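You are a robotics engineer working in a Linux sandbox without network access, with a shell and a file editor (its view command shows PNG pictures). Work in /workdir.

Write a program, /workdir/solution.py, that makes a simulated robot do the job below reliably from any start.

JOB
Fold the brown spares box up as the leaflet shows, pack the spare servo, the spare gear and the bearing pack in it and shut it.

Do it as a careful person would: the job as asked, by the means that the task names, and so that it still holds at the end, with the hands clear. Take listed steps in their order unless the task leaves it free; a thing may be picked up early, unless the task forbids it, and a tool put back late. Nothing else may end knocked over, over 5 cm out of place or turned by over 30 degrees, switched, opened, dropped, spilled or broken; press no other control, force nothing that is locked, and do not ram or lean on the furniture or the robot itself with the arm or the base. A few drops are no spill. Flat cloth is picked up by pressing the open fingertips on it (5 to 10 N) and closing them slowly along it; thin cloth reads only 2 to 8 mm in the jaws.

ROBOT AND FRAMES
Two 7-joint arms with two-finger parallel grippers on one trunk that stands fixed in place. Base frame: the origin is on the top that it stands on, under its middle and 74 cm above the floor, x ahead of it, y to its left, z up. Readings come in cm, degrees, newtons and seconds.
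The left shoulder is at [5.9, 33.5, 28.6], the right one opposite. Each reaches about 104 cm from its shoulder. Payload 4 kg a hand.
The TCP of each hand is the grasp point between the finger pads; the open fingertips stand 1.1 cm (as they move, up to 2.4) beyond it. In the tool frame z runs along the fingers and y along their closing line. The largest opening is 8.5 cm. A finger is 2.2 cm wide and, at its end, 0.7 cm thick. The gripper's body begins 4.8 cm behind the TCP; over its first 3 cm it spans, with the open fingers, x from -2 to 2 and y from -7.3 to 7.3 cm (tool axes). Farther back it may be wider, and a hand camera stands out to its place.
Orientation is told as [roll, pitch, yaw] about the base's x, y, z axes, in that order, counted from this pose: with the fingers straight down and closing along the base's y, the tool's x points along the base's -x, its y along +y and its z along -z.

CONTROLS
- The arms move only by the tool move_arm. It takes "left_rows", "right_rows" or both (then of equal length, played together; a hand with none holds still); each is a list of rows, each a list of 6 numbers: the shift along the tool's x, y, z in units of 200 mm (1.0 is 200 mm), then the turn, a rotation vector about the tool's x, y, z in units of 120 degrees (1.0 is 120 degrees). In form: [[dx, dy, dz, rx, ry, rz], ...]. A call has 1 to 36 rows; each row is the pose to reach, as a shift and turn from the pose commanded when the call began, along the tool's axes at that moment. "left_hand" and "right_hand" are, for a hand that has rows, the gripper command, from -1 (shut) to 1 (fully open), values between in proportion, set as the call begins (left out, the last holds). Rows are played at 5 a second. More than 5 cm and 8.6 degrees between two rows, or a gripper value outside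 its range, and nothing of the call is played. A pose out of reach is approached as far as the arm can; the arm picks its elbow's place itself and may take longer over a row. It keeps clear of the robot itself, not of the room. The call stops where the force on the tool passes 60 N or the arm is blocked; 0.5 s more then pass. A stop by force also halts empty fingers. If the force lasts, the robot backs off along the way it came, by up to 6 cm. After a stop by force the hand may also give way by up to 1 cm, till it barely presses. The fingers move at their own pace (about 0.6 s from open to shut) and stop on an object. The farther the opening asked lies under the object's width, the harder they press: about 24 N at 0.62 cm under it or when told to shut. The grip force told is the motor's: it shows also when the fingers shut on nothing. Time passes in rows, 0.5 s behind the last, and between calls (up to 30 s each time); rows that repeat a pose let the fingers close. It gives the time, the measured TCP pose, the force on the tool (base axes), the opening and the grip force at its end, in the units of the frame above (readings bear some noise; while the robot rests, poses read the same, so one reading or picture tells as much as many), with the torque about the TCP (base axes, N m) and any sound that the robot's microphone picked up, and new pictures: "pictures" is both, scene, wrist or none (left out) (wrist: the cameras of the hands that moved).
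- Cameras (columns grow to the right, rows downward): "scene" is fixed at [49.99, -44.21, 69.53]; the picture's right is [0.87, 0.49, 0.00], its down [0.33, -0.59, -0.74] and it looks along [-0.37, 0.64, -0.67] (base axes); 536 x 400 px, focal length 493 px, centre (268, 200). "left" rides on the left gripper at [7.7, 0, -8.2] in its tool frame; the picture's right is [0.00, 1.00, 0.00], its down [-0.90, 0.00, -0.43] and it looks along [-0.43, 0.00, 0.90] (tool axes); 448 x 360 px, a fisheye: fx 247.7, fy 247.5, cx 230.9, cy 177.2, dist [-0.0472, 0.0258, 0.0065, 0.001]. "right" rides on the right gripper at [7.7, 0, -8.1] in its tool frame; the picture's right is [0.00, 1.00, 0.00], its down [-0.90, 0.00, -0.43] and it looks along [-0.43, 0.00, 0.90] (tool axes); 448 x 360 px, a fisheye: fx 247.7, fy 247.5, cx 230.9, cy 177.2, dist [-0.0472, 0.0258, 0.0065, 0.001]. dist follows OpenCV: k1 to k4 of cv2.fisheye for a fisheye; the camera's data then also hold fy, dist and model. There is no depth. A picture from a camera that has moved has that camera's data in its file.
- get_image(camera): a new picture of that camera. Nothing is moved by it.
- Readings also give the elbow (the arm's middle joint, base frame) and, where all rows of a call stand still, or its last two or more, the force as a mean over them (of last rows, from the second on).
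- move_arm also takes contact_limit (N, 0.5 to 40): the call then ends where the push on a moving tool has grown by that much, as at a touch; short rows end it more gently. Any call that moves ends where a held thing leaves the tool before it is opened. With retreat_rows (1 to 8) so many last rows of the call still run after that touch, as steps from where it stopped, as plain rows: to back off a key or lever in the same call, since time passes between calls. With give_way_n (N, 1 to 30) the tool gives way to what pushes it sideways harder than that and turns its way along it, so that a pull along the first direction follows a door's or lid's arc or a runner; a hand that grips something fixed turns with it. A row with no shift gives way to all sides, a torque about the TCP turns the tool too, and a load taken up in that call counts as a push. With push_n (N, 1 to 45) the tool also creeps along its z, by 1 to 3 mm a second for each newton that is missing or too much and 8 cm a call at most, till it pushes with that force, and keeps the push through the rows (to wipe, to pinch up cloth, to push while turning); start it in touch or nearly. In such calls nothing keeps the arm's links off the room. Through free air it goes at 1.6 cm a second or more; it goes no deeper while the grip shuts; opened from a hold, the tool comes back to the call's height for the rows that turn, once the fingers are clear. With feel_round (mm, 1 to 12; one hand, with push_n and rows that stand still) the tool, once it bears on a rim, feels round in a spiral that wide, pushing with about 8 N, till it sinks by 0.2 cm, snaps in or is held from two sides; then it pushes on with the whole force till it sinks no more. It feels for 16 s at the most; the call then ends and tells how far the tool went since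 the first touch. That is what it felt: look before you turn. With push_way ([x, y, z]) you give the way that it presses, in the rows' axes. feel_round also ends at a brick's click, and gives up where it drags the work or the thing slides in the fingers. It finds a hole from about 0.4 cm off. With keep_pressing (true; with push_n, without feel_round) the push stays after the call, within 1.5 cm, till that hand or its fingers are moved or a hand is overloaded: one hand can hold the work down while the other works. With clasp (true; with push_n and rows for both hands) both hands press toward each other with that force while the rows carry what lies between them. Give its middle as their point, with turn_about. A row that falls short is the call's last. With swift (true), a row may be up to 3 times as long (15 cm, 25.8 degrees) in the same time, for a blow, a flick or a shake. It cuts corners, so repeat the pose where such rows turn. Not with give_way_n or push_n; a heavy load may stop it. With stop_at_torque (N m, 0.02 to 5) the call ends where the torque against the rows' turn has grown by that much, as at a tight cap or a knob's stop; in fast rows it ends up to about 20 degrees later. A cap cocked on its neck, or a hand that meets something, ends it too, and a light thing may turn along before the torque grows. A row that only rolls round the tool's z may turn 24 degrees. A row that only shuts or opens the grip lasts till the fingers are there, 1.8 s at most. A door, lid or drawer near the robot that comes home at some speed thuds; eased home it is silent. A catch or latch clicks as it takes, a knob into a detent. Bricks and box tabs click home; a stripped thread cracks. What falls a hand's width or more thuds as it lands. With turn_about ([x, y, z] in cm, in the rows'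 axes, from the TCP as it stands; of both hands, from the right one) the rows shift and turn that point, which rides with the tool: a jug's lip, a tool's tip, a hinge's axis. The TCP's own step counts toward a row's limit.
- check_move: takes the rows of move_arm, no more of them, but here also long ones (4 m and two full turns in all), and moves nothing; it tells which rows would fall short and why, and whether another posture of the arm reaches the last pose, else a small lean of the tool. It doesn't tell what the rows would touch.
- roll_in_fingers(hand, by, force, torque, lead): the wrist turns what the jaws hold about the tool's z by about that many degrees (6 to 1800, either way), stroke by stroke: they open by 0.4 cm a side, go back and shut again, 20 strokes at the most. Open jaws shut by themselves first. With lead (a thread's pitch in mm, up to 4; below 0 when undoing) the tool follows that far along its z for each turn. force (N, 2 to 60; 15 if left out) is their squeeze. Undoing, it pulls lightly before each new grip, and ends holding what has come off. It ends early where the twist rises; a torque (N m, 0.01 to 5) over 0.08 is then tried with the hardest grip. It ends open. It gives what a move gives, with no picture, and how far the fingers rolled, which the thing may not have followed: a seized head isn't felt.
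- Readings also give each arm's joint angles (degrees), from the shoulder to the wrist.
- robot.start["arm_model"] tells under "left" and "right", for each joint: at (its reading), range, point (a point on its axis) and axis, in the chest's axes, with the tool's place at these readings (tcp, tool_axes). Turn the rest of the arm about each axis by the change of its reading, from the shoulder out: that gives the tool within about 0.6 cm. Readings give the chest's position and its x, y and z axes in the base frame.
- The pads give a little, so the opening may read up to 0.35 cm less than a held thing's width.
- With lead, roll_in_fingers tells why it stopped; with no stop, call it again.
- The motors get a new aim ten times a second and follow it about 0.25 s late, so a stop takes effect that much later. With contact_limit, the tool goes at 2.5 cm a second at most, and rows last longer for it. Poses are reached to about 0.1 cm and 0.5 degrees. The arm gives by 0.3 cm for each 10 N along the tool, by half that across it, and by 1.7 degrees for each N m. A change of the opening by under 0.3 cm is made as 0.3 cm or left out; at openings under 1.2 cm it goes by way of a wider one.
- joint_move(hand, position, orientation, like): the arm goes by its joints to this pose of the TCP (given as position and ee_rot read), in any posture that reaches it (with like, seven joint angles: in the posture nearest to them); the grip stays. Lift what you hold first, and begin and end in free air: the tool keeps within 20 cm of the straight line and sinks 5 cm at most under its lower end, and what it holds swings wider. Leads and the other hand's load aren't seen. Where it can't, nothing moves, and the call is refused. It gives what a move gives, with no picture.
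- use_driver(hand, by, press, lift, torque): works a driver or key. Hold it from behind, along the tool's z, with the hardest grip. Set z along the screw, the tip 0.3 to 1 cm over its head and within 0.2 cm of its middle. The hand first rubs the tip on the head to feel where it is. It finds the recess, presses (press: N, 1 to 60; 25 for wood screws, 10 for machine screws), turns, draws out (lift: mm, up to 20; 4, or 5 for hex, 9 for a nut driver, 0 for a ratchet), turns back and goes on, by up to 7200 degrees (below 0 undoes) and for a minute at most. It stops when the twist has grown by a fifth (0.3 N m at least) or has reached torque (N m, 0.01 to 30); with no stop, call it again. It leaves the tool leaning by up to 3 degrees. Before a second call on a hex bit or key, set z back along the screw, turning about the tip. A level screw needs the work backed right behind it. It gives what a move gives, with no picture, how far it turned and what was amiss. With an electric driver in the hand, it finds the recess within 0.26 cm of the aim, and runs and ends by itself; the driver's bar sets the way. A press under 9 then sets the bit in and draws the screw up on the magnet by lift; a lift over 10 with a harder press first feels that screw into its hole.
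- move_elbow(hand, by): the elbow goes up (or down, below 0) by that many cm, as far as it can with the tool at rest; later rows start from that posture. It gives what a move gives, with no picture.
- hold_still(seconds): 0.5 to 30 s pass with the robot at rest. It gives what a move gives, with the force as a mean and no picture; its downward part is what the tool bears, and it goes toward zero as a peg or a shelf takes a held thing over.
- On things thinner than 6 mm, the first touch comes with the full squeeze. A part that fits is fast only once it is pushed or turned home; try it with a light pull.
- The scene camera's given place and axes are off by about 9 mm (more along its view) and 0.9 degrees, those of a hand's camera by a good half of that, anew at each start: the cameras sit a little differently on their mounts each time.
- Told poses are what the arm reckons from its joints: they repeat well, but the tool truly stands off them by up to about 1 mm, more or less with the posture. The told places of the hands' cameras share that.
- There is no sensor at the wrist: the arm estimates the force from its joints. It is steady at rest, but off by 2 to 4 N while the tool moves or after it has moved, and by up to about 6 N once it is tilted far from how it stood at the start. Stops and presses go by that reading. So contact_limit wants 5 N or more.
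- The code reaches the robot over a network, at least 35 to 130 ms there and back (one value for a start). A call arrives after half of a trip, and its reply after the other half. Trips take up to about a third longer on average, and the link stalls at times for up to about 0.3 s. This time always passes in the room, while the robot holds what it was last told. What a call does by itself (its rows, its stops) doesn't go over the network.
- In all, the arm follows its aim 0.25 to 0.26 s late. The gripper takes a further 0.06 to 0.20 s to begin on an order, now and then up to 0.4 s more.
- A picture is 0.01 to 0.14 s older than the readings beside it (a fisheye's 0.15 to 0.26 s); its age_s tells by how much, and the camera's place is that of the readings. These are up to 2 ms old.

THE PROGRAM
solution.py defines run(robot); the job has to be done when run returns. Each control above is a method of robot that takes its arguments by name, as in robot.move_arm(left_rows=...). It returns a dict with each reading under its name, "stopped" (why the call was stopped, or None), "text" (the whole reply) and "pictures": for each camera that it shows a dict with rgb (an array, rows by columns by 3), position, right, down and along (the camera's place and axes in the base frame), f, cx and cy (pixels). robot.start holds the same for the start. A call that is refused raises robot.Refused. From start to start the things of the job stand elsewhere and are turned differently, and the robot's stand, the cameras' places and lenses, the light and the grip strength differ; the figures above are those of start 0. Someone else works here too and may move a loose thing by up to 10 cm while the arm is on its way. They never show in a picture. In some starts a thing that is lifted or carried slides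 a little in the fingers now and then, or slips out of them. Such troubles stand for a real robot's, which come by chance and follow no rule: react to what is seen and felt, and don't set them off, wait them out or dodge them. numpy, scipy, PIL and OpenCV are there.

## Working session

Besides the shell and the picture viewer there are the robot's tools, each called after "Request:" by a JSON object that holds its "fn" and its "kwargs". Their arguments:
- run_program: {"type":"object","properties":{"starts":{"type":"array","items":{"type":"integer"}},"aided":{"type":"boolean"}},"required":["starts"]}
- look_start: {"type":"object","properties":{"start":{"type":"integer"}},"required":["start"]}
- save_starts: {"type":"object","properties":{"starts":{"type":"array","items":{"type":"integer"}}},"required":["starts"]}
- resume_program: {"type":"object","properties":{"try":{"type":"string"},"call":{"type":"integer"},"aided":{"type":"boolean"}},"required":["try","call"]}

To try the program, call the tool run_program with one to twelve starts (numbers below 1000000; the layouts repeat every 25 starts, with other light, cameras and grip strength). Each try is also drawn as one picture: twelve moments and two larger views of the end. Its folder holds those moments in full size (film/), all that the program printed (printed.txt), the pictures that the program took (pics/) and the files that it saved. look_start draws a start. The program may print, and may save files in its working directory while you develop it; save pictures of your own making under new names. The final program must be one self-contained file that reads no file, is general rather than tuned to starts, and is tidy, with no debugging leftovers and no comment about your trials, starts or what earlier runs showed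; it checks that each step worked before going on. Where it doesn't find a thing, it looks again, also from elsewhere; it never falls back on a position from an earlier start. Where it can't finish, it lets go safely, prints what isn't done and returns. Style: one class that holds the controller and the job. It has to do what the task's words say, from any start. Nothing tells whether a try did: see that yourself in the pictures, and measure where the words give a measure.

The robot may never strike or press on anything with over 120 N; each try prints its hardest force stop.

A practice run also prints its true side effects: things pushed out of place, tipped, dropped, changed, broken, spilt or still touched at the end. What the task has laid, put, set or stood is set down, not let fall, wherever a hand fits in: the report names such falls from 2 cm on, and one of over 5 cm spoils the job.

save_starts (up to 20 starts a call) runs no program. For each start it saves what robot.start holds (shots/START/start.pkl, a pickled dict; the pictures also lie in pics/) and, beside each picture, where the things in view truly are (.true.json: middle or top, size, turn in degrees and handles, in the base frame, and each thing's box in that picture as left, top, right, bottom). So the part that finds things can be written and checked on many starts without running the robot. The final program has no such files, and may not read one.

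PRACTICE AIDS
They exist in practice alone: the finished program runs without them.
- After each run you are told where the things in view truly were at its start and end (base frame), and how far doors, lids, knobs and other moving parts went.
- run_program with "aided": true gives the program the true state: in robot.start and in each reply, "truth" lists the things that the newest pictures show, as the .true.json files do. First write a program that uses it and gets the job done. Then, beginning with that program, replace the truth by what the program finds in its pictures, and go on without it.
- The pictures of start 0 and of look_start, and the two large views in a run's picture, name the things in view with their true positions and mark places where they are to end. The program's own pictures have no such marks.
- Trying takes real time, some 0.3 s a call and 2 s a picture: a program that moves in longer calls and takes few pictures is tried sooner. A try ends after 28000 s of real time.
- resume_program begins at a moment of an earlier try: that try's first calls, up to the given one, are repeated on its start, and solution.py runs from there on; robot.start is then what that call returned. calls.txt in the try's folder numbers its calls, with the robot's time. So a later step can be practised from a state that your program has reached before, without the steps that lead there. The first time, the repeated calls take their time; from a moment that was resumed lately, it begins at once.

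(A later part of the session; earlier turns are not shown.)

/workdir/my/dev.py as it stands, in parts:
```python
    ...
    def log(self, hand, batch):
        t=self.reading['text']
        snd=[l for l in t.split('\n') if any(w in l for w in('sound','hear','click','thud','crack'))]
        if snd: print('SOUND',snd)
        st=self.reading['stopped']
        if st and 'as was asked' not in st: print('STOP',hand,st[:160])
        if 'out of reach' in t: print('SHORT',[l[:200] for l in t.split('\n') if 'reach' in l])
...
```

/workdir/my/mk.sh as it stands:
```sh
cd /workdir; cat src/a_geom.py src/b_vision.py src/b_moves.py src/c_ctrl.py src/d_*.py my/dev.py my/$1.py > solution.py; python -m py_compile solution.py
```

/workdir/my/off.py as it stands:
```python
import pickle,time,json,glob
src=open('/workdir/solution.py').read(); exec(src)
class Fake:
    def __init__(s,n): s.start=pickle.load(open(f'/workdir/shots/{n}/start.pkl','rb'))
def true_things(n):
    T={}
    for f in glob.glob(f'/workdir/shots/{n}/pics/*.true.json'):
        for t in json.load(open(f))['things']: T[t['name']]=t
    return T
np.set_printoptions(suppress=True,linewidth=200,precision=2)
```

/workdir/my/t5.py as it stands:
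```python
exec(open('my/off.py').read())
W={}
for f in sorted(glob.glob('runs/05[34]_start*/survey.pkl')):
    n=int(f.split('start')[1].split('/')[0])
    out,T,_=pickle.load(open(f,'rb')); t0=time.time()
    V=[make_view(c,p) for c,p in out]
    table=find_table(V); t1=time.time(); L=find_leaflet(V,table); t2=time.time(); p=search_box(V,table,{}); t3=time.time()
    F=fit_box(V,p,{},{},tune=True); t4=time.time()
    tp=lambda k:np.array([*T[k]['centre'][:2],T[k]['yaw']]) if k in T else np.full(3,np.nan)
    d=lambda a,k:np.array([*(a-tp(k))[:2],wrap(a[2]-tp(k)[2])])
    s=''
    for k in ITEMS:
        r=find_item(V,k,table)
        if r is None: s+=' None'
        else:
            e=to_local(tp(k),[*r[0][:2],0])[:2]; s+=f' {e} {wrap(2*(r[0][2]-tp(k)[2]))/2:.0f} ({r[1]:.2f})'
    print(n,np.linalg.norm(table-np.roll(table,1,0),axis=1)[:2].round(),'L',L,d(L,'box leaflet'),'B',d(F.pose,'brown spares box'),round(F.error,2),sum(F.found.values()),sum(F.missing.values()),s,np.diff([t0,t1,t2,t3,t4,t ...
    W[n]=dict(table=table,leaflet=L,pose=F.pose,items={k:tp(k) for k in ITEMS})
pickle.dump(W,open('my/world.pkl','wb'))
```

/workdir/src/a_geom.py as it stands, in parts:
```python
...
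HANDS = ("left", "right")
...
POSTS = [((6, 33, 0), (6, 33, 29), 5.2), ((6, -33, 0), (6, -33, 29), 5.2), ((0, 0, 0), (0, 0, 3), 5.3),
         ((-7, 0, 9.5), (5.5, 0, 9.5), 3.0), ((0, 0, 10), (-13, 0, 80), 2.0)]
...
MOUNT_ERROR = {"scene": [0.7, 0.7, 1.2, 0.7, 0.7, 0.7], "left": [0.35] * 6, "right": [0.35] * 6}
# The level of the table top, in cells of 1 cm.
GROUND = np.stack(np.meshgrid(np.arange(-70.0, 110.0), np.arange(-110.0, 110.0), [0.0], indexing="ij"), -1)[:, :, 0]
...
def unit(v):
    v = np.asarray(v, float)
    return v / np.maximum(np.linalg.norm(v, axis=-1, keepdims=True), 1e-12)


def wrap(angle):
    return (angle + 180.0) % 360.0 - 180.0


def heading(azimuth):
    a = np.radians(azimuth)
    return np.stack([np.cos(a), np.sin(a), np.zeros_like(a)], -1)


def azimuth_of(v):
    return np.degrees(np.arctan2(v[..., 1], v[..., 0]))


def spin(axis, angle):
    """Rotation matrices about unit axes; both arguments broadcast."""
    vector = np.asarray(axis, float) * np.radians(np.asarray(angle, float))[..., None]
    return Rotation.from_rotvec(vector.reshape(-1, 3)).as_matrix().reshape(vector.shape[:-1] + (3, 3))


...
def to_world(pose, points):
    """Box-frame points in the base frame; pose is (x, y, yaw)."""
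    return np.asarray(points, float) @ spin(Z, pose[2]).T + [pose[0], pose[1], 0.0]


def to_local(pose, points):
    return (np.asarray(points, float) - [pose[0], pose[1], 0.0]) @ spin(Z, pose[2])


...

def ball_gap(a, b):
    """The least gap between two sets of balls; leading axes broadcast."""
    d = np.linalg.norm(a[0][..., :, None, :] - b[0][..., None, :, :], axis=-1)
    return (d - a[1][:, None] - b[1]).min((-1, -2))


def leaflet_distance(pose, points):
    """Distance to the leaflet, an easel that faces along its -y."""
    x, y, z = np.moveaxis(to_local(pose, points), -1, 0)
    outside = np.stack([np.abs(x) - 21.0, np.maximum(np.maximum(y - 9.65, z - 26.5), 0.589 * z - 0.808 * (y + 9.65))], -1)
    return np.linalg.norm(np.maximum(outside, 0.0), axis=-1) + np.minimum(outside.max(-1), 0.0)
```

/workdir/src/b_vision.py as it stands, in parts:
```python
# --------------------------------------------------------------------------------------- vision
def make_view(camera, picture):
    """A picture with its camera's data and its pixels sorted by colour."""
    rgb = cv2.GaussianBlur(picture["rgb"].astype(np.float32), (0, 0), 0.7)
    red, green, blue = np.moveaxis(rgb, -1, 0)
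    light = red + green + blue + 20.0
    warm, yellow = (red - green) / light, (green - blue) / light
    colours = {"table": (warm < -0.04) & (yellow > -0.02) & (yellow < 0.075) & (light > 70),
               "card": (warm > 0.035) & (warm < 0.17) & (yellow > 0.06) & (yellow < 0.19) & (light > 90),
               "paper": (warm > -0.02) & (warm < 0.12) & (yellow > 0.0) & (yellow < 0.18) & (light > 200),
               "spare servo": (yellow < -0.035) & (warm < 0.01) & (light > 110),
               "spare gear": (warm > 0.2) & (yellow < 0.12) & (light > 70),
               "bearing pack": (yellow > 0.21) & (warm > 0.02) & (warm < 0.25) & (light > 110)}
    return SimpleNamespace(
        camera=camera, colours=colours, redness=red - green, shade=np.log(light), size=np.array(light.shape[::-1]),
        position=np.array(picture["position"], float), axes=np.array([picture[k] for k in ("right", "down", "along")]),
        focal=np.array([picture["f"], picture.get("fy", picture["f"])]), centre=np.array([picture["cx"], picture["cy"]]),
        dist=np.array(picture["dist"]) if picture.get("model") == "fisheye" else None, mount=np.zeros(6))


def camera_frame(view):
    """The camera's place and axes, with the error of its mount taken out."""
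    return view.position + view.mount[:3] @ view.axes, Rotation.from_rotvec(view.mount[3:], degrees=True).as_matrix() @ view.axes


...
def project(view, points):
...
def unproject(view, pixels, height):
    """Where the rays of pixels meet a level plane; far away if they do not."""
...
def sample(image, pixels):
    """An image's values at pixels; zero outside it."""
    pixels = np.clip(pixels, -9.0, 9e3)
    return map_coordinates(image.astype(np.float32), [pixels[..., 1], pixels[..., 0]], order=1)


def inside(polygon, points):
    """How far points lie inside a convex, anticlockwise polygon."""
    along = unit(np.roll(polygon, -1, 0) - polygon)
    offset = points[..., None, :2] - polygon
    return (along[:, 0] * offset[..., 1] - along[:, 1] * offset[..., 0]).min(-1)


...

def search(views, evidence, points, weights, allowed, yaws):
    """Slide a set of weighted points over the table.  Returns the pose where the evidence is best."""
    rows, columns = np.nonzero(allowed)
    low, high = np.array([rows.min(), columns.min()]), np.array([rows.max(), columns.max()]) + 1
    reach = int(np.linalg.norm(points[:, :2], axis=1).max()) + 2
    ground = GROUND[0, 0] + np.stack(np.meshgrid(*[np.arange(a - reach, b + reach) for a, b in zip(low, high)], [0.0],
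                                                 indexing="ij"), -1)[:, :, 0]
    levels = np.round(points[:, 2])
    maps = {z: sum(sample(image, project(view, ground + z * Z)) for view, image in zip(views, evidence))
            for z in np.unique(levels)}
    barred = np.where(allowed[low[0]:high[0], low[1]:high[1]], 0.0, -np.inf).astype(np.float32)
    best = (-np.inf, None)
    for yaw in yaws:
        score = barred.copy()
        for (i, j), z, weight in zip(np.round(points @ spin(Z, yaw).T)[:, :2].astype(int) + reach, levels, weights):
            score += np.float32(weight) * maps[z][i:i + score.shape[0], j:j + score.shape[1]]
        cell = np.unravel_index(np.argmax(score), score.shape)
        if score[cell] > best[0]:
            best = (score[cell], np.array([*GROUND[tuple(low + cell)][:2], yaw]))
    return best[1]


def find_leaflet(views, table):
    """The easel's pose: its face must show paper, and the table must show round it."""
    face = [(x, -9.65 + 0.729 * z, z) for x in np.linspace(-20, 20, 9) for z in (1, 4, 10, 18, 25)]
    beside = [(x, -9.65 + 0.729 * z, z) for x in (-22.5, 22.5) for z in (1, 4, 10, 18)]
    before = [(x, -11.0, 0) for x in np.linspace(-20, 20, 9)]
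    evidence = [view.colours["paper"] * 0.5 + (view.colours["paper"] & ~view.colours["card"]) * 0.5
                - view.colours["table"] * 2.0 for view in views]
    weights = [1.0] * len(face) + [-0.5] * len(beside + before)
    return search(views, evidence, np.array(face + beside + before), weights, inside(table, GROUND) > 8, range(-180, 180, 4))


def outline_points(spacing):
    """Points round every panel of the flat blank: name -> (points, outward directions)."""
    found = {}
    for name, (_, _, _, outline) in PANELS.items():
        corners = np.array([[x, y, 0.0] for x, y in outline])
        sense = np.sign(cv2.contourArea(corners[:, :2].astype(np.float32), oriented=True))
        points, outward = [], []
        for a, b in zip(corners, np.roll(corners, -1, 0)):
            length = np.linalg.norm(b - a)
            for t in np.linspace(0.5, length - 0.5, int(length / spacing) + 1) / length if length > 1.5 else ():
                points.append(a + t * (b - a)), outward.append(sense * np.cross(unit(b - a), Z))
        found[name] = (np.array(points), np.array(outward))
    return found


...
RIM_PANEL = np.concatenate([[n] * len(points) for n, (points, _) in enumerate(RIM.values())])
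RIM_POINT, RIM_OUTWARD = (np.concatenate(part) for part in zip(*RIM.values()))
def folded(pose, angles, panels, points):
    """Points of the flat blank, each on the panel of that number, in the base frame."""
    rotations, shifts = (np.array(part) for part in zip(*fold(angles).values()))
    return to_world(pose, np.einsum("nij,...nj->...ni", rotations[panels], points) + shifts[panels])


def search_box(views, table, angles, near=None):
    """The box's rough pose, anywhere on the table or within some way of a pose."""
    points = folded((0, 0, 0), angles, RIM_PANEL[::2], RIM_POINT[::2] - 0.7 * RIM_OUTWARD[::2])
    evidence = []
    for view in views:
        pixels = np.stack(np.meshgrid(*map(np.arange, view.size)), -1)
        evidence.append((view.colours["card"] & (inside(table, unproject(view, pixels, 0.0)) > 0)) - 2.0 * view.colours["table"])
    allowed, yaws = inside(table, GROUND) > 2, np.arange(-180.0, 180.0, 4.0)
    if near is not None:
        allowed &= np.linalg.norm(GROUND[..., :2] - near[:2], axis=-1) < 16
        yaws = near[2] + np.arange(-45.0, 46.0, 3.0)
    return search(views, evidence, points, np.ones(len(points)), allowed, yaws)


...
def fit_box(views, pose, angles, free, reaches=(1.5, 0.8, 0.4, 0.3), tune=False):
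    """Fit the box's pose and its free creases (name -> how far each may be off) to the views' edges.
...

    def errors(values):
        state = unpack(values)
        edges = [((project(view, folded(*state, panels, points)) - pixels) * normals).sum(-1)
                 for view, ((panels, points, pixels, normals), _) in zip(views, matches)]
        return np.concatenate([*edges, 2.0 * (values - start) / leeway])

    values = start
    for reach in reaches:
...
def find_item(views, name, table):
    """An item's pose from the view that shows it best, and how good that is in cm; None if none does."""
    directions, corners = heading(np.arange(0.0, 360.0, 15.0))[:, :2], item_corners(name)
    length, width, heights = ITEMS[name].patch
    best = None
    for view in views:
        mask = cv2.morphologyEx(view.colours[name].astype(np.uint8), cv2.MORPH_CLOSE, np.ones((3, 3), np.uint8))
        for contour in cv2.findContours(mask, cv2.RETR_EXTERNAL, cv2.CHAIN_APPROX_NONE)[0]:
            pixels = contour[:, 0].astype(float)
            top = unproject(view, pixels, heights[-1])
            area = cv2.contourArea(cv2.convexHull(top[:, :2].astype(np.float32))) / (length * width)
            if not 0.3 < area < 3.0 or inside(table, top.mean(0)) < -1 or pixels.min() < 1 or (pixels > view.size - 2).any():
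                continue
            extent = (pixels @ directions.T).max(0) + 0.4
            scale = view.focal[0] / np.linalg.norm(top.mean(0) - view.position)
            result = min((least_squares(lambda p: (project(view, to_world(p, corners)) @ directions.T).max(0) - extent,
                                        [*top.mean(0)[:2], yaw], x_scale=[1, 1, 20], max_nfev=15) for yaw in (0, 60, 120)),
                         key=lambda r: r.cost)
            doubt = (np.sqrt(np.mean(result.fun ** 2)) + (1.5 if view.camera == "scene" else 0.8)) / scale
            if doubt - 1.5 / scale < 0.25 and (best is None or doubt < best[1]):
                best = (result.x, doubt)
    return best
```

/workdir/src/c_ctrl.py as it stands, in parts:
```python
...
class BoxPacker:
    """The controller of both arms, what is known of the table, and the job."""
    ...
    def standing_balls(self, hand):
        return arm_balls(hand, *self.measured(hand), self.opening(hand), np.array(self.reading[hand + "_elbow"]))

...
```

View /workdir/my/m.png

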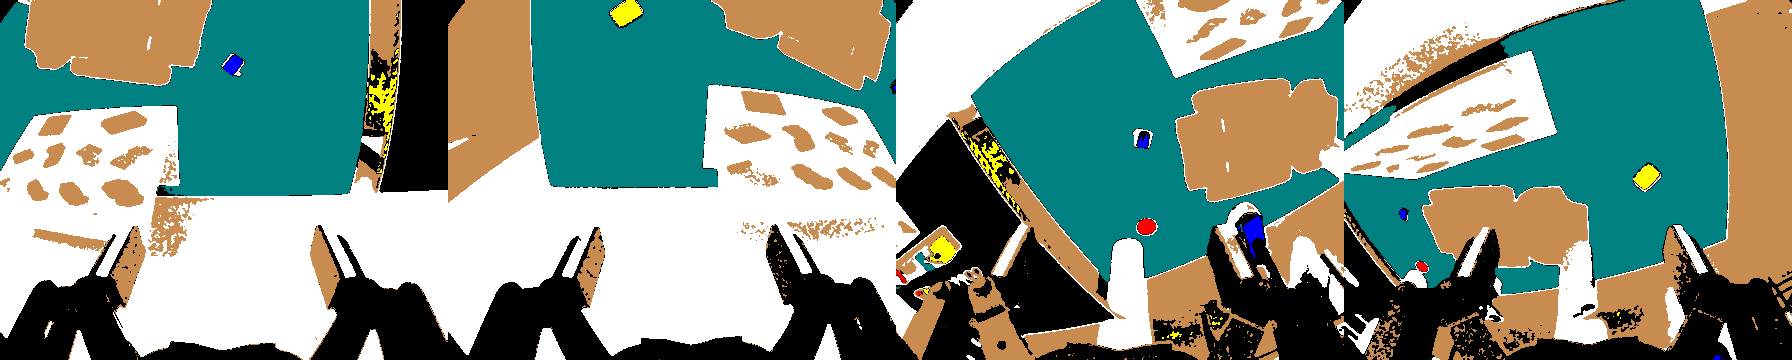

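```bash
cd /workdir; python - <<'EOF'
s=open('src/b_vision.py').read()
a=s.index('def make_view'); b=s.index('def camera_frame')
s=s[:a]+'''def chroma(rgb):
    """Brightness, and the shares of red over green and of green over blue."""
    light = rgb.sum(-1) + 20.0
    return light, (rgb[..., 0] - rgb[..., 1]) / light, (rgb[..., 1] - rgb[..., 2]) / light


def colour_gains(pictures):
    """The gains that take a camera's colour cast out, judged by the teal table top."""
    rgb = np.concatenate([picture["rgb"].reshape(-1, 3) for picture in pictures]).astype(float)
    light, warm, yellow = chroma(rgb)
    teal = (warm < -0.07) & (yellow > -0.03) & (yellow < 0.08) & (light > 120)
    if teal.sum() < 2000:
        return np.ones(3)
    gains = TABLE_COLOUR / np.median(rgb[teal], 0)
    return (gains / gains[1]) ** [0.5, 1.0, 1.0]


def make_view(camera, picture, gains, mount, robot_balls):
    """A picture with its camera's data and its pixels sorted by colour, without the robot's own parts."""
    rgb = cv2.GaussianBlur((picture["rgb"] * gains).astype(np.float32), (0, 0), 0.7)
    view = SimpleNamespace(
        camera=camera, mount=mount, redness=rgb[..., 0] - rgb[..., 1], size=np.array(rgb.shape[1::-1]),
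        position=np.array(picture["position"], float), axes=np.array([picture[k] for k in ("right", "down", "along")]),
        focal=np.array([picture["f"], picture.get("fy", picture["f"])]), centre=np.array([picture["cx"], picture["cy"]]),
        dist=np.array(picture["dist"]) if picture.get("model") == "fisheye" else None)
    hidden = np.zeros(rgb.shape[:2], np.uint8)
    for centre, radius in zip(*robot_balls):
        sight = centre - view.position
        if sight @ view.axes[2] > 0.3 * np.linalg.norm(sight) and np.linalg.norm(sight) > 1.5 * radius:
            across = unit(np.cross(sight, view.axes[0]))
            rim = centre + 1.1 * radius * spin(unit(sight), np.arange(0.0, 360.0, 30.0)) @ across
            cv2.fillConvexPoly(hidden, np.clip(project(view, rim), -2e3, 2e3).astype(np.int32), 1)
    view.hidden = hidden > 0
    light, warm, yellow = chroma(rgb)
    colours = {"card": (warm > 0.03) & (warm < 0.17) & (yellow > 0.06) & (yellow < 0.19) & (light > 90),
               "paper": (warm > -0.02) & (warm < 0.12) & (yellow > 0.0) & (yellow < 0.18) & (light > 200)}
    view.colours = {name: mask & ~view.hidden for name, mask in colours.items()}
    view.colours.update({"table": (warm < -0.04) & (yellow > -0.01) & (yellow < 0.07) & (light > 70),
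                         "spare servo": (yellow < -0.03) & (warm < 0.01) & (light > 130),
                         "spare gear": (warm > 0.2) & (yellow < 0.12) & (light > 70),
                         "bearing pack": (yellow > 0.21) & (warm > 0.02) & (warm < 0.25) & (light > 110)})
    view.shade = np.log(light)
    return view


'''+s[b:]
s=s.replace('''    points = folded((0, 0, 0), angles, RIM_PANEL[::2], RIM_POINT[::2] - 0.7 * RIM_OUTWARD[::2])
    evidence = []''','''    within, beyond = (folded((0, 0, 0), angles, RIM_PANEL, RIM_POINT + step * RIM_OUTWARD)[::2] for step in (-0.7, 1.5))
    beyond = beyond[(beyond[:, 2] < 1.0) & (cdist(beyond[:, :2], within[:, :2]).min(1) > 2.0)]
    beyond = beyond[(np.abs(beyond[:, 0]) > 10.0) | (np.abs(beyond[:, 1]) > 8.0)]
    evidence = []''')
s=s.replace('''    return search(views, evidence, points, np.ones(len(points)), allowed, yaws)''','''    return search(views, evidence, np.concatenate([within, beyond]), [1.0] * len(within) + [-1.0] * len(beyond), allowed, yaws)''')
s=s.replace('''(inside(table, unproject(view, pixels, 0.0)) > 0)) - 2.0 * view.colours["table"])''','''(inside(table, unproject(view, pixels, 0.0)) > 0)) - 1.5 * view.colours["table"])''')
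s=s.replace('''            if not 0.3 < area < 3.0 or inside(table, top.mean(0)) < -1 or pixels.min() < 1 or (pixels > view.size - 2).any():
                continue
            extent = (pixels @ directions.T).max(0) + 0.4
''','''            cut = pixels.min() < 1 or (pixels > view.size - 2).any() or sample(view.hidden, pixels).mean() > 0.2
            if cut or not 0.4 < area < 3.0 or inside(table, top.mean(0)) < -1:
                continue
            extent = (pixels @ directions.T).max(0)
''')
s=s.replace('''            result = min((least_squares(lambda p: (project(view, to_world(p, corners)) @ directions.T).max(0) - extent,
                                        [*top.mean(0)[:2], yaw], x_scale=[1, 1, 20], max_nfev=15) for yaw in (0, 60, 120)),
                         key=lambda r: r.cost)
''','''
            def errors(values):
                return np.append((project(view, to_world(values, corners)) @ directions.T).max(0) + values[3] - extent, values[3])

            result = min((least_squares(errors, [*top.mean(0)[:2], yaw, 0.0], x_scale=[1, 1, 20, 1], max_nfev=15)
                          for yaw in (0, 60, 120)), key=lambda r: r.cost)
''')
s=s.replace('''            doubt = (np.sqrt(np.mean(result.fun ** 2)) + (1.5 if view.camera == "scene" else 0.8)) / scale
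            if doubt - 1.5 / scale < 0.25 and (best is None or doubt < best[1]):
                best = (result.x, doubt)''','''            misfit = np.sqrt(np.mean(result.fun ** 2))
            doubt = (misfit + (1.5 if view.camera == "scene" else 0.8)) / scale
            if misfit < 0.7 + 0.12 * scale and (best is None or doubt < best[1]):
                best = (result.x[:3], doubt, result.x[3] / scale)''')
open('src/b_vision.py','w').write(s)
s=open('src/a_geom.py').read()
s=s.replace('''# The level of the table top''','''TABLE_COLOUR = np.array([83.0, 128.0, 117.0])
# The level of the table top''')
s=s.replace('''def ball_gap(a, b):''','''def post_balls():
    balls = [(np.array(a) + t * (np.array(b) - a), radius) for a, b, radius in POSTS
             for t in np.linspace(0, 1, int(np.linalg.norm(np.array(b) - a) / radius) + 2)]
    return np.array([centre for centre, _ in balls]), np.array([radius for _, radius in balls])


def ball_gap(a, b):''')
open('src/a_geom.py','w').write(s)
s=open('my/t5.py').read()
s=s.replace("V=[make_view(c,p) for c,p in out]","V=survey_views(n,out,_)").replace("({r[1]:.2f})","({r[1]:.2f} {r[2]:.2f})")
open('my/t5.py','w').write(s)
open('my/off.py','a').write('''
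def survey_views(n,out,last):
    G={c:colour_gains([p for k,p in out if k==c]) for c in('scene','left','right')}
    b=BoxPacker(Fake(n)); V=[]
    for i,(c,p) in enumerate(out):
        if i==3:
            b.reading=dict(last)
            for h in HANDS: b.reading[h+'_ee_rot']=[0,0,0]
        if i==5: b.reading=last
        B=[post_balls()]+[b.standing_balls(h) for h in HANDS]
        V.append(make_view(c,p,G[c],np.zeros(6),[np.concatenate(x) for x in zip(*B)]))
    return V
''')
EOF
sh my/mk.sh e38; python my/t5.py
```

```text
0 [126.  71.] L [-20.  26.  96.] [nan nan nan] B [-0.03  0.2  -0.26] 0.16 949 0  [-0.22 -0.21] -5 (0.24 -0.00) [-0.02 -0.4 ] 71 (0.30 -0.18) [-0.17  0.15] -3 (0.34 -0.34) [0.2 0.1 0.6 1.7 0.2]
1 [124.  71.] L [ 47. -18. -88.] [ 0.4 -0.2 -3. ] B [0.07 0.02 0.32] 0.18 875 0  [-0.17 -0.23] 2 (0.30 0.11) [ 0.06 -0.12] 22 (0.27 -0.44) [0.03 0.03] 3 (0.34 -0.38) 
10 [ 72. 127.] L [  41.  -25. -104.] [ 2.  -1.7  3. ] B [ 0.01 -0.04 -0.29] 0.14 690 0  [-0.05 -0.34] 3 (0.34 0.13) [0.1  0.02] 5 (0.31 -0.33) [ 0.12 -0.13] -2 (0.29 -0.38) 
11 [126.  72.] L [  44.    1. -104.] [ 0.5 -0.6 -1. ] B [  1.65 -12.6  176.58] 0.59 508 124  [-0.15 -0.43] 1 (0.21 0.01) [-0.3  -0.43] -68 (0.26 -0.31) [-0.1 -0.2] 4 (0.31 -0.39) 
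2 [128.  72.] L [  44.   14. -100.] [ 0.3 -1.2  3. ] B [-0.09  0.06  0.06] 0.15 806 0  [-0.02 -0.23] -7 (0.27 0.17) [-0.17  0.12] 10 (0.21 -0.18) [-0.02  0.11] 0 (0.32 -0.36) 
3 [126.  73.] L [-18.  30.  92.] [nan nan nan] B [0.08 0.14 0.12] 0.16 930 0  [0.32 0.07] 4 (0.33 0.06) [-0.2   0.25] 51 (0.25 -0.24) [ 0.04 -0.07] -4 (0.34 -0.41) 
4 [125.  76.] L [-24. -48. 164.] [nan nan nan] B [   4.26   12.36 -179.44] 0.52 508 41  [ 0.12 -0.61] 2 (0.26 -0.02) [-1.44 -0.15] -57 (0.50 -0.25) [ 0.52 -0.04] 3 (0.25 -0.25) 
5 [124.  70.] L [ 50. -18. -92.] [0.  0.7 1. ] B [ 0.07 -0.   -0.1 ] 0.17 901 0  [ 0.23 -0.28] 0 (0.23 -0.09) [-0.09 -0.05] 85 (0.32 -0.33) [-0.09 -0.21] 3 (0.35 -0.49) 
6 [126.  73.] L [ 44. -12. -80.] [ 0.3 -0.5 -5. ] B [ 0.15  0.12 -0.44] 0.14 676 0  [ 0.06 -0.43] -4 (0.24 0.00) [-0.06  0.15] 75 (0.31 -0.35) [-0.02  0.17] -1 (0.33 -0.59) 
7 [ 68. 126.] L [-20.  17.  80.] [nan nan nan] B [ 0.1  -0.14 -0.37] 0.16 848 0  [-0.05 -0.31] -0 (0.18 0.06) [0.01 0.01] -15 (0.27 -0.22) [ 0.18 -0.16] -2 (0.30 -0.29) 
8 [125.  70.] L [-12.  30.  84.] [nan nan nan] B [-0.1  -0.05  0.47] 0.15 1117 0  [-0.12 -0.25] -3 (0.22 0.01) [ 0.05 -0.06] 73 (0.19 -0.13) [ 0.15 -0.12] 3 (0.35 -0.33) 
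9 [ 72. 125.] L [-19. -14.  -4.] [nan nan nan] B [0.07 0.16 0.16] 0.17 917 0  [ 0.24 -0.28] -4 (0.21 -0.06) [0.1  0.22] -55 (0.25 -0.28) [-0.28  0.02] 2 (0.36 -0.45) 
14 [125.  71.] L [  32.    2. -156.] [ 0.5 -0.3 -1. ] B [ 0.17  0.17 -0.68] 0.17 925 0  [ 0.11 -0.27] -0 (0.18 0.01) [-0.01  0.17] -68 (0.26 -0.36) None 
16 [124.  72.] L [  33.   -3. -152.] [ 1.4  0.4 -2. ] B [ 0.06  0.08 -0.44] 0.18 966 0  [ 0.   -0.32] 1 (0.19 -0.15) [ 0.11 -0.08] 37 (0.19 -0.14) [ 0.03 -0.18] -4 (0.30 -0.43) 
22 [124.  73.] L [-11. -31.  92.] [nan nan nan] B [-0.06 -0.08  0.03] 0.16 1065 0  [ 0.08 -0.29] -2 (0.26 0.06) [-0.03 -0.06] -51 (0.25 -0.27) [ 0.14 -0.03] -0 (0.28 -0.32) 
23 [123.  71.] L [ 42.   5. -88.] [ 0.1 -0.5  0. ] B [-0.03  0.    0.43] 0.14 906 0  [-0.04 -0.3 ] 4 (0.25 -0.06) [-0.08  0.04] 52 (0.24 -0.15) [-0.08 -0.16] 1 (0.22 -0.28) 
```

```bash
cd /workdir; python - <<'EOF'
s=open('src/b_vision.py').read()
s=s.replace('''    maps = {z: sum(sample(image, project(view, ground + z * Z)) for view, image in zip(views, evidence))
            for z in np.unique(levels)}
''','''    maps = {}
    for z in np.unique(levels):
        votes = np.array([sample(image, project(view, ground + z * Z)) for view, image in zip(views, evidence)])
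        maps[z] = votes.sum(0) / ((np.abs(votes) > 0.2).sum(0, dtype=np.float32) + 0.5)
''')
s=s.replace('''    evidence = [view.colours["paper"] * 0.5 + (view.colours["paper"] & ~view.colours["card"]) * 0.5
                - view.colours["table"] * 2.0 for view in views]
    weights = [1.0] * len(face) + [-0.5] * len(beside + before)
''','''    evidence = []
    for view in views:
        white = (view.colours["paper"] & ~view.colours["card"]).astype(np.uint8)
        printed = cv2.morphologyEx(white, cv2.MORPH_CLOSE, np.ones((25, 25), np.uint8)) & view.colours["card"]
        evidence.append(white + printed * 1.0 - view.colours["table"] * 4.0)
    weights = [1.0] * len(face) + [-0.25] * len(beside + before)
''')
open('src/b_vision.py','w').write(s)
EOF
sh my/mk.sh e38; python my/t5.py | cut -c1-110
```

```text
0 [126.  71.] L [-20.  26.  96.] [nan nan nan] B [-0.03  0.2  -0.26] 0.16 949 0  [-0.22 -0.21] -5 (0.24 -0.00)
1 [124.  71.] L [ 47. -18. -84.] [ 0.4 -0.2  1. ] B [0.07 0.02 0.32] 0.18 875 0  [-0.17 -0.23] 2 (0.30 0.11) [
10 [ 72. 127.] L [  41.  -25. -104.] [ 2.  -1.7  3. ] B [-0.01 -0.02 -0.35] 0.15 697 0  [-0.01 -0.34] 3 (0.34 
11 [126.  72.] L [  44.    1. -100.] [ 0.5 -0.6  3. ] B [  1.65 -12.6  176.58] 0.59 508 124  [-0.15 -0.43] 1 (
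2 [128.  72.] L [  44.   16. -100.] [0.3 0.8 3. ] B [-0.09  0.06  0.06] 0.15 806 0  [-0.02 -0.23] -7 (0.27 0.1
3 [126.  73.] L [-19.  31.  92.] [nan nan nan] B [0.08 0.14 0.12] 0.15 933 0  [0.32 0.07] 4 (0.33 0.06) [-0.2 
4 [125.  76.] L [ -25.  -44. -180.] [nan nan nan] B [0.02 0.03 0.27] 0.17 757 0  [ 0.1  -0.49] 2 (0.26 -0.01) 
5 [124.  70.] L [ 50. -18. -92.] [0.  0.7 1. ] B [ 0.07 -0.   -0.1 ] 0.17 897 0  [ 0.23 -0.28] 0 (0.23 -0.09) 
6 [126.  73.] L [ 44. -12. -76.] [ 0.3 -0.5 -1. ] B [ 0.15  0.12 -0.44] 0.14 676 0  [ 0.06 -0.43] -4 (0.24 0.0
7 [ 68. 126.] L [-21.  17.  80.] [nan nan nan] B [ 0.1  -0.14 -0.37] 0.16 848 0  [-0.05 -0.31] -0 (0.18 0.06) 
8 [125.  70.] L [-13.  30.  88.] [nan nan nan] B [-0.1  -0.05  0.47] 0.15 1117 0  [-0.12 -0.25] -3 (0.22 0.01)
9 [ 72. 125.] L [-16. -18.  92.] [nan nan nan] B [0.07 0.16 0.16] 0.17 917 0  [ 0.24 -0.28] -4 (0.21 -0.06) [0
14 [125.  71.] L [  32.    2. -156.] [ 0.5 -0.3 -1. ] B [ 0.17  0.17 -0.68] 0.17 925 0  [ 0.11 -0.27] -0 (0.18
16 [124.  72.] L [  33.   -5. -144.] [ 1.4 -1.6  6. ] B [ 0.06  0.08 -0.44] 0.18 966 0  [ 0.   -0.32] 1 (0.19 
22 [124.  73.] L [-12. -31.  88.] [nan nan nan] B [-0.06 -0.08  0.03] 0.16 1065 0  [ 0.08 -0.29] -2 (0.26 0.06
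23 [123.  71.] L [ 42.   6. -84.] [0.1 0.5 4. ] B [-0.03  0.    0.43] 0.14 906 0  [-0.04 -0.3 ] 4 (0.25 -0.06)
```

```bash
cd /workdir; python - <<'EOF'
s=open('src/b_vision.py').read()
s=s.replace('''        evidence.append(white + printed * 1.0 - view.colours["table"] * 4.0)''','''        evidence.append((white | printed) * over_table(view, table) - view.colours["table"] * 4.0)''')
s=s.replace('''    evidence = []
    for view in views:
        pixels = np.stack(np.meshgrid(*map(np.arange, view.size)), -1)
        evidence.append((view.colours["card"] & (inside(table, unproject(view, pixels, 0.0)) > 0)) - 1.5 * view.colours["table"])
''','''    evidence = [(view.colours["card"] & over_table(view, table)) - 1.5 * view.colours["table"] for view in views]
''')
s=s.replace('''def search(views''','''def over_table(view, table):
    """The pixels that would show the table if nothing stood on it."""
    return inside(table, unproject(view, np.stack(np.meshgrid(*map(np.arange, view.size)), -1), 0.0)) > 1.0


def search(views''')
s=s.replace('''    best = (-np.inf, None)
    for yaw in yaws:''','''    peaks = []
    for yaw in yaws:''')
s=s.replace('''        if score[cell] > best[0]:
            best = (score[cell], np.array([*GROUND[tuple(low + cell)][:2], yaw]))
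    return best[1]
''','''        peaks.append((score[cell], np.array([*GROUND[tuple(low + cell)][:2], yaw])))
    poses = []
    for _, pose in sorted(peaks, key=lambda peak: -peak[0]):
        if all(abs(wrap(pose[2] - other[2])) > 20 for other in poses):
            poses.append(pose)
    return poses
''')
s=s.replace('Returns the pose where the evidence is best.','Returns poses that the evidence favours, best first.')
s=s.replace('range(-180, 180, 4))','range(-180, 180, 4))[0]')
s=s.replace('''"""The box's rough pose, anywhere''','''"""The box's likeliest poses, anywhere''')
open('src/b_vision.py','w').write(s)
s=open('my/t5.py').read()
s=s.replace("F=fit_box(V,p,{},{},tune=True);","F=max((fit_box(V,q,{},{},reaches=(1.5,0.8)) for q in p[:3]),key=lambda F:sum(F.found.values())-2*sum(F.missing.values())); F=fit_box(V,F.pose,{},{},tune=True);")
open('my/t5.py','w').write(s)
EOF
sh my/mk.sh e38; python my/t5.py | cut -c1-90
```

```text
0 [126.  71.] L [-20.  26.  96.] [nan nan nan] B [-0.03  0.2  -0.26] 0.16 949 0  [-0.22 -0
1 [124.  71.] L [ 48. -19. -88.] [ 1.4 -1.2 -3. ] B [0.07 0.02 0.32] 0.18 875 0  [-0.17 -0
10 [ 72. 127.] L [  42.  -24. -104.] [ 3.  -0.7  3. ] B [-0.01 -0.02 -0.35] 0.15 695 0  [-
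11 [126.  72.] L [ 46.  -1. -96.] [ 2.5 -2.6  7. ] B [-0.05 -0.1  -0.15] 0.13 816 0  [ 0.0
2 [128.  72.] L [  44.   16. -100.] [0.3 0.8 3. ] B [-0.09  0.06  0.06] 0.15 803 0  [-0.01
3 [126.  73.] L [-19.  31.  92.] [nan nan nan] B [0.08 0.14 0.12] 0.16 934 0  [0.32 0.07] 
4 [125.  76.] L [-19. -31. 100.] [nan nan nan] B [0.02 0.03 0.27] 0.17 757 0  [ 0.1  -0.49
5 [124.  70.] L [ 50. -18. -92.] [0.  0.7 1. ] B [ 0.07 -0.   -0.1 ] 0.17 899 0  [ 0.23 -0
6 [126.  73.] L [ 47. -13. -88.] [  3.3  -1.5 -13. ] B [ 0.15  0.12 -0.45] 0.15 676 0  [ 0
7 [ 68. 126.] L [-20.  17.  80.] [nan nan nan] B [ 0.1  -0.14 -0.37] 0.16 850 0  [-0.05 -0
8 [125.  70.] L [  -2.   29. -100.] [nan nan nan] B [-0.1  -0.05  0.47] 0.15 1116 0  [-0.1
9 [ 72. 125.] L [ -1. -20. -96.] [nan nan nan] B [0.07 0.17 0.16] 0.17 918 0  [ 0.25 -0.28
14 [125.  71.] L [29.  4. 52.] [  -2.5    1.7 -153. ] B [ 0.17  0.17 -0.68] 0.17 925 0  [ 
16 [124.  72.] L [  34.   -6. -148.] [ 2.4 -2.6  2. ] B [ 0.06  0.08 -0.44] 0.18 966 0  [ 
22 [124.  73.] L [-12. -31.  88.] [nan nan nan] B [-0.06 -0.08  0.03] 0.16 1065 0  [ 0.08 
23 [123.  71.] L [ 42.   6. -84.] [0.1 0.5 4. ] B [-0.04  0.    0.44] 0.14 908 0  [-0.04 -
```

```bash
cd /workdir; cat > my/t7.py <<'EOF'
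exec(open('my/off.py').read())
ims=[]
for n,i in((6,3),(10,6),(16,6),(5,7)):
    out,T,last=pickle.load(open(glob.glob(f'runs/05[34]_start{n}/survey.pkl')[0],'rb')); V=survey_views(n,out,last)[i]
    L=T['box leaflet']; pose=[*L['centre'][:2],L['yaw']]; im=cv2.resize(out[i][1]['rgb'][...,::-1],None,fx=2,fy=2)
    for poly,col in(([(-21,-9.65,0),(21,-9.65,0),(21,9.65,26.5),(-21,9.65,26.5)],(0,0,255)),([(-21,-9.65,0),(21,-9.65,0),(21,9.65,0),(-21,9.65,0)],(255,0,0))):
        P=np.array(poly); P=np.linspace(P,np.roll(P,-1,0),10,axis=1).reshape(-1,3)
        cv2.polylines(im,[(project(V,to_world(pose,P))*2+0.5).astype(np.int32)],True,col,1)
    ims.append(cv2.resize(im,(800,620)))
cv2.imwrite('my/m.png',np.vstack([np.hstack(ims[:2]),np.hstack(ims[2:])]))
EOF
python my/t7.py
```

```text
(no output)
```

View /workdir/my/m.png

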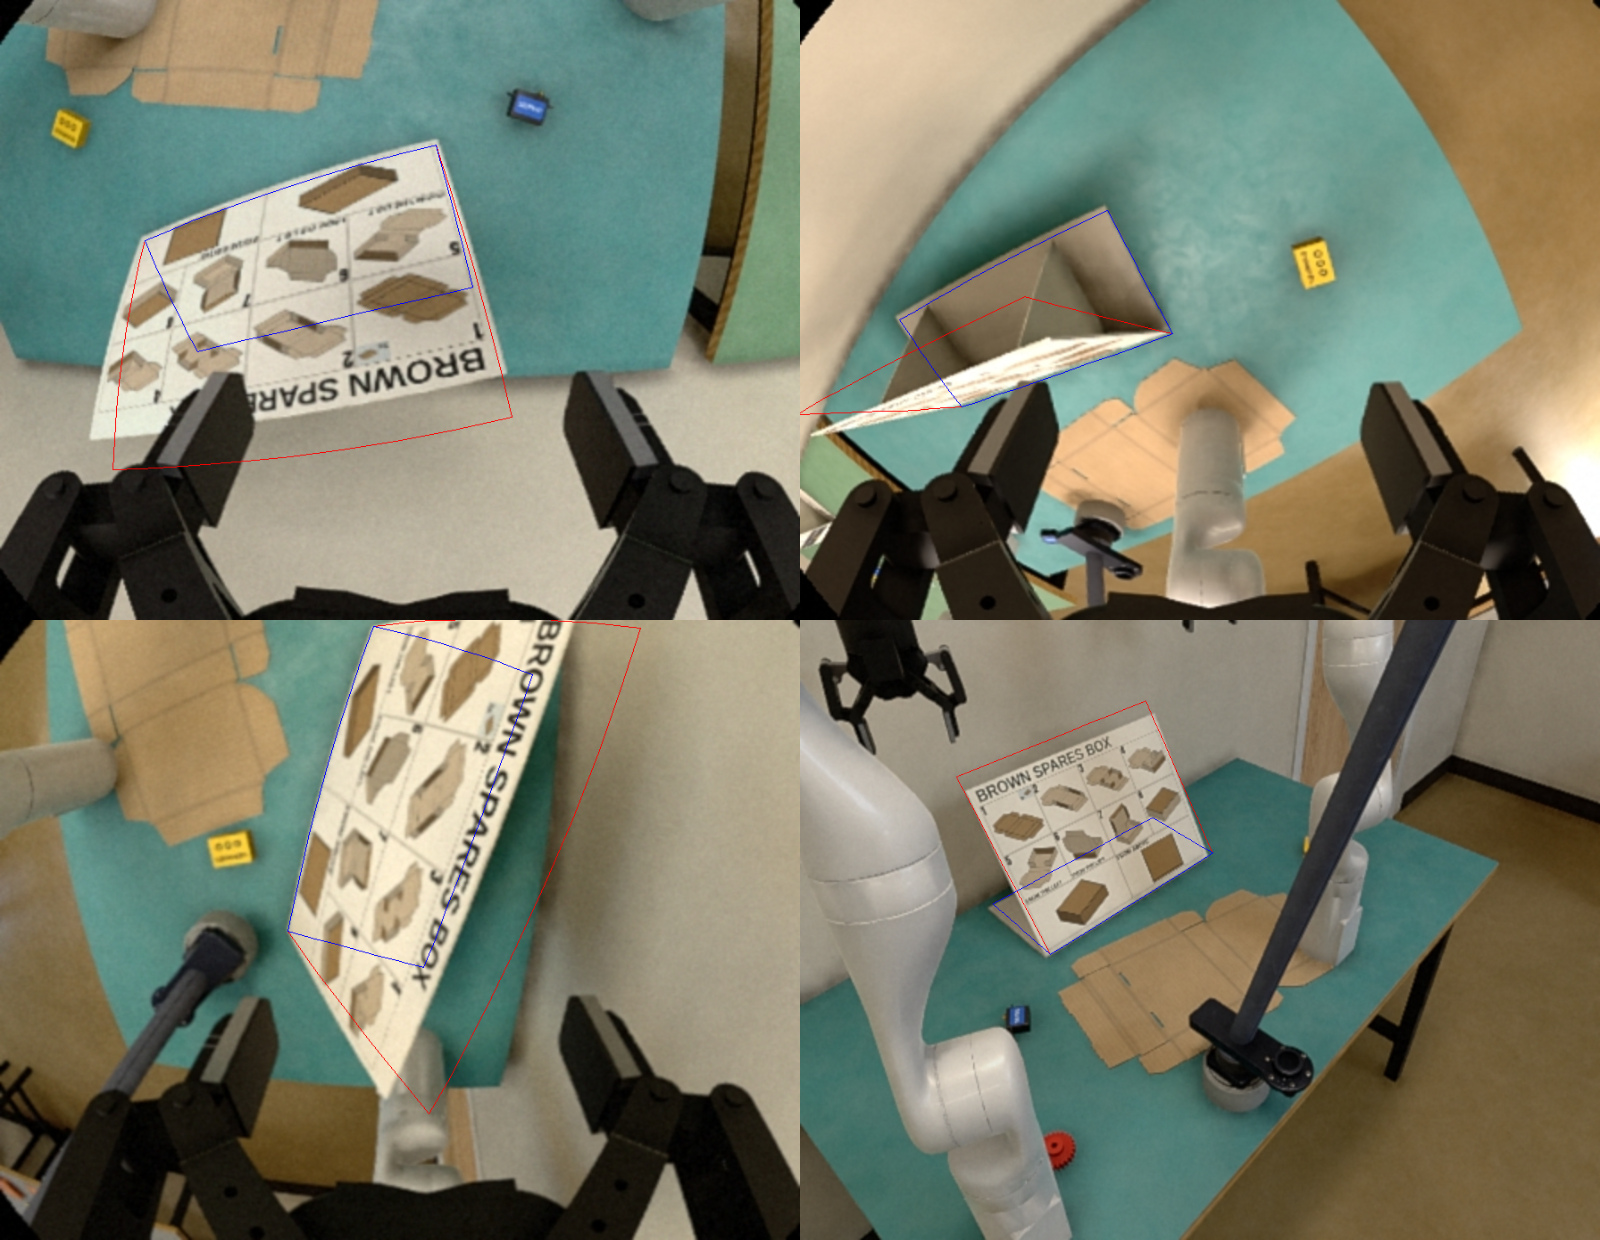

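```bash
cd /workdir; cat > my/t8.py <<'EOF'
exec(open('my/off.py').read())
for n,i,px in((6,3,[(508,374),(90,438)]),(10,6,[(250,338),(12,435)]),(16,6,[(388,478)])):
    out,T,last=pickle.load(open(glob.glob(f'runs/05[34]_start{n}/survey.pkl')[0],'rb')); V=survey_views(n,out,last)[i]
    L=T['box leaflet']; pose=[*L['centre'][:2],L['yaw']]
    print(to_local(pose,unproject(V,np.array(px)*[448/800,360/620],26.4)))
EOF
python my/t8.py
python - <<'EOF'
s=open('/workdir/src/b_vision.py').read()
a=s.index('def find_leaflet'); b=s.index('def outline_points')
s=s[:a]+'''def find_walls(views, table):
    """The table's sides that run along a white wall: a point and the inward normal of each."""
    walls = []
    for a, b in zip(table, np.roll(table, -1, 0)):
        inward = np.cross(Z, unit(np.append(b - a, 0.0)))
        points = np.linspace([*a, 0.0], [*b, 0.0], 30) - 3.0 * inward + np.array([4.0, 9.0, 15.0])[:, None, None] * Z
        white, seen = 0.0, 1.0
        for view in views:
            pixels = project(view, points)
            white += sample(view.colours["paper"] & ~view.colours["card"], pixels).sum()
            seen += sample(~view.hidden, pixels).sum()
        if white > 0.45 * seen:
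            walls.append((np.append(a, 0.0), inward))
    return walls


def find_leaflet(views, table, walls):
    """The easel's pose, with its back to a wall: its face must show paper, and the table must show round it."""
    face = [(x, EASEL_SLOPE * z - 9.65, z) for x in np.linspace(-20, 20, 9) for z in (1, 4, 10, 18, 25)]
    beside = [(x, EASEL_SLOPE * z - 9.65, z) for x in (-22.5, 22.5) for z in (1, 4, 10, 18)]
    before = [(x, -11.0, 0) for x in np.linspace(-20, 20, 9)]
    evidence = []
    for view in views:
        white = (view.colours["paper"] & ~view.colours["card"]).astype(np.uint8)
        printed = cv2.morphologyEx(white, cv2.MORPH_CLOSE, np.ones((25, 25), np.uint8)) & view.colours["card"]
        evidence.append((white | printed) * (0.5 + 0.5 * over_table(view, table)) - view.colours["table"] * 4.0)
    weights = [1.0] * len(face) + [-0.25] * len(beside + before)
    yaws = [yaw for yaw in range(-180, 180, 2) if not walls or any(heading(yaw - 90.0) @ inward > 0.75 for _, inward in walls)]
    return search(views, evidence, np.array(face + beside + before), weights, inside(table, GROUND) > 8, yaws)[0]


'''+s[b:]
open('/workdir/src/b_vision.py','w').write(s)
s=open('/workdir/src/a_geom.py').read()
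s=s.replace('''    outside = np.stack([np.abs(x) - 21.0, np.maximum(np.maximum(y - 9.65, z - 26.5), 0.589 * z - 0.808 * (y + 9.65))], -1)
''','''    before = (EASEL_SLOPE * z - y - 9.65) / np.hypot(1.0, EASEL_SLOPE)
    outside = np.stack([np.abs(x) - 21.0, np.maximum(np.maximum(y - 9.65, z - 26.5), before)], -1)
''')
s=s.replace('''TABLE_COLOUR =''','''EASEL_SLOPE = 0.53                          # how far the leaflet leans back for each cm of height
TABLE_COLOUR =''')
open('/workdir/src/a_geom.py','w').write(s)
s=open('/workdir/my/t5.py').read()
s=s.replace("L=find_leaflet(V,table);","walls=find_walls(V,table); L=find_leaflet(V,table,walls);").replace("'L',L,","[round(azimuth_of(w[1])) for w in walls],'L',L,").replace("dict(table=table,","dict(table=table,walls=walls,")
open('/workdir/my/t5.py','w').write(s)
EOF
sh my/mk.sh e38; python my/t5.py | cut -c1-90
```

```text
[[-21.3    5.36  26.4 ]
 [ 20.83   4.9   26.4 ]]
[[ 20.93   6.    26.4 ]
 [-21.33   6.1   26.4 ]]
[[20.07  5.62 26.4 ]]
0 [126.  71.] [0] L [-20.  26.  96.] [nan nan nan] B [-0.03  0.2  -0.26] 0.16 949 0  [-0.2
1 [124.  71.] [179] L [ 47. -18. -84.] [ 0.4 -0.2  1. ] B [0.07 0.02 0.32] 0.18 875 0  [-0
10 [ 72. 127.] [180] L [  41.  -24. -104.] [ 2.  -0.7  3. ] B [-0.01 -0.02 -0.35] 0.15 695
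11 [126.  72.] [180] L [  44.    1. -104.] [ 0.5 -0.6 -1. ] B [-0.05 -0.1  -0.15] 0.13 816
2 [128.  72.] [90, 180] L [  44.   16. -102.] [0.3 0.8 1. ] B [-0.09  0.06  0.06] 0.15 803
3 [126.  73.] [0] L [-19.  30.  94.] [nan nan nan] B [0.08 0.14 0.12] 0.16 934 0  [0.32 0.
4 [125.  76.] [0] L [-19. -32. 102.] [nan nan nan] B [0.02 0.03 0.27] 0.17 757 0  [ 0.1  -
5 [124.  70.] [180] L [ 51. -18. -92.] [1.  0.7 1. ] B [ 0.07 -0.   -0.1 ] 0.17 899 0  [ 0
6 [126.  73.] [180] L [ 44. -12. -76.] [ 0.3 -0.5 -1. ] B [ 0.15  0.12 -0.45] 0.15 676 0  
7 [ 68. 126.] [0] L [-21.  17.  78.] [nan nan nan] B [ 0.1  -0.14 -0.37] 0.16 850 0  [-0.0
8 [125.  70.] [0] L [-12.  30.  82.] [nan nan nan] B [-0.1  -0.05  0.47] 0.15 1116 0  [-0.
9 [ 72. 125.] [0] L [-16. -18.  92.] [nan nan nan] B [0.07 0.17 0.16] 0.17 918 0  [ 0.25 -
14 [125.  71.] [135] L [  32.    1. -156.] [ 0.5 -1.3 -1. ] B [ 0.17  0.17 -0.68] 0.17 925
16 [124.  72.] [45, 135] L [  33.   -4. -150.] [ 1.4 -0.6  0. ] B [ 0.06  0.08 -0.44] 0.18
22 [124.  73.] [0] L [-12. -31.  92.] [nan nan nan] B [-0.06 -0.08  0.03] 0.16 1065 0  [ 0
23 [123.  71.] [180] L [ 42.   6. -90.] [ 0.1  0.5 -2. ] B [-0.04  0.    0.44] 0.14 908 0 
```

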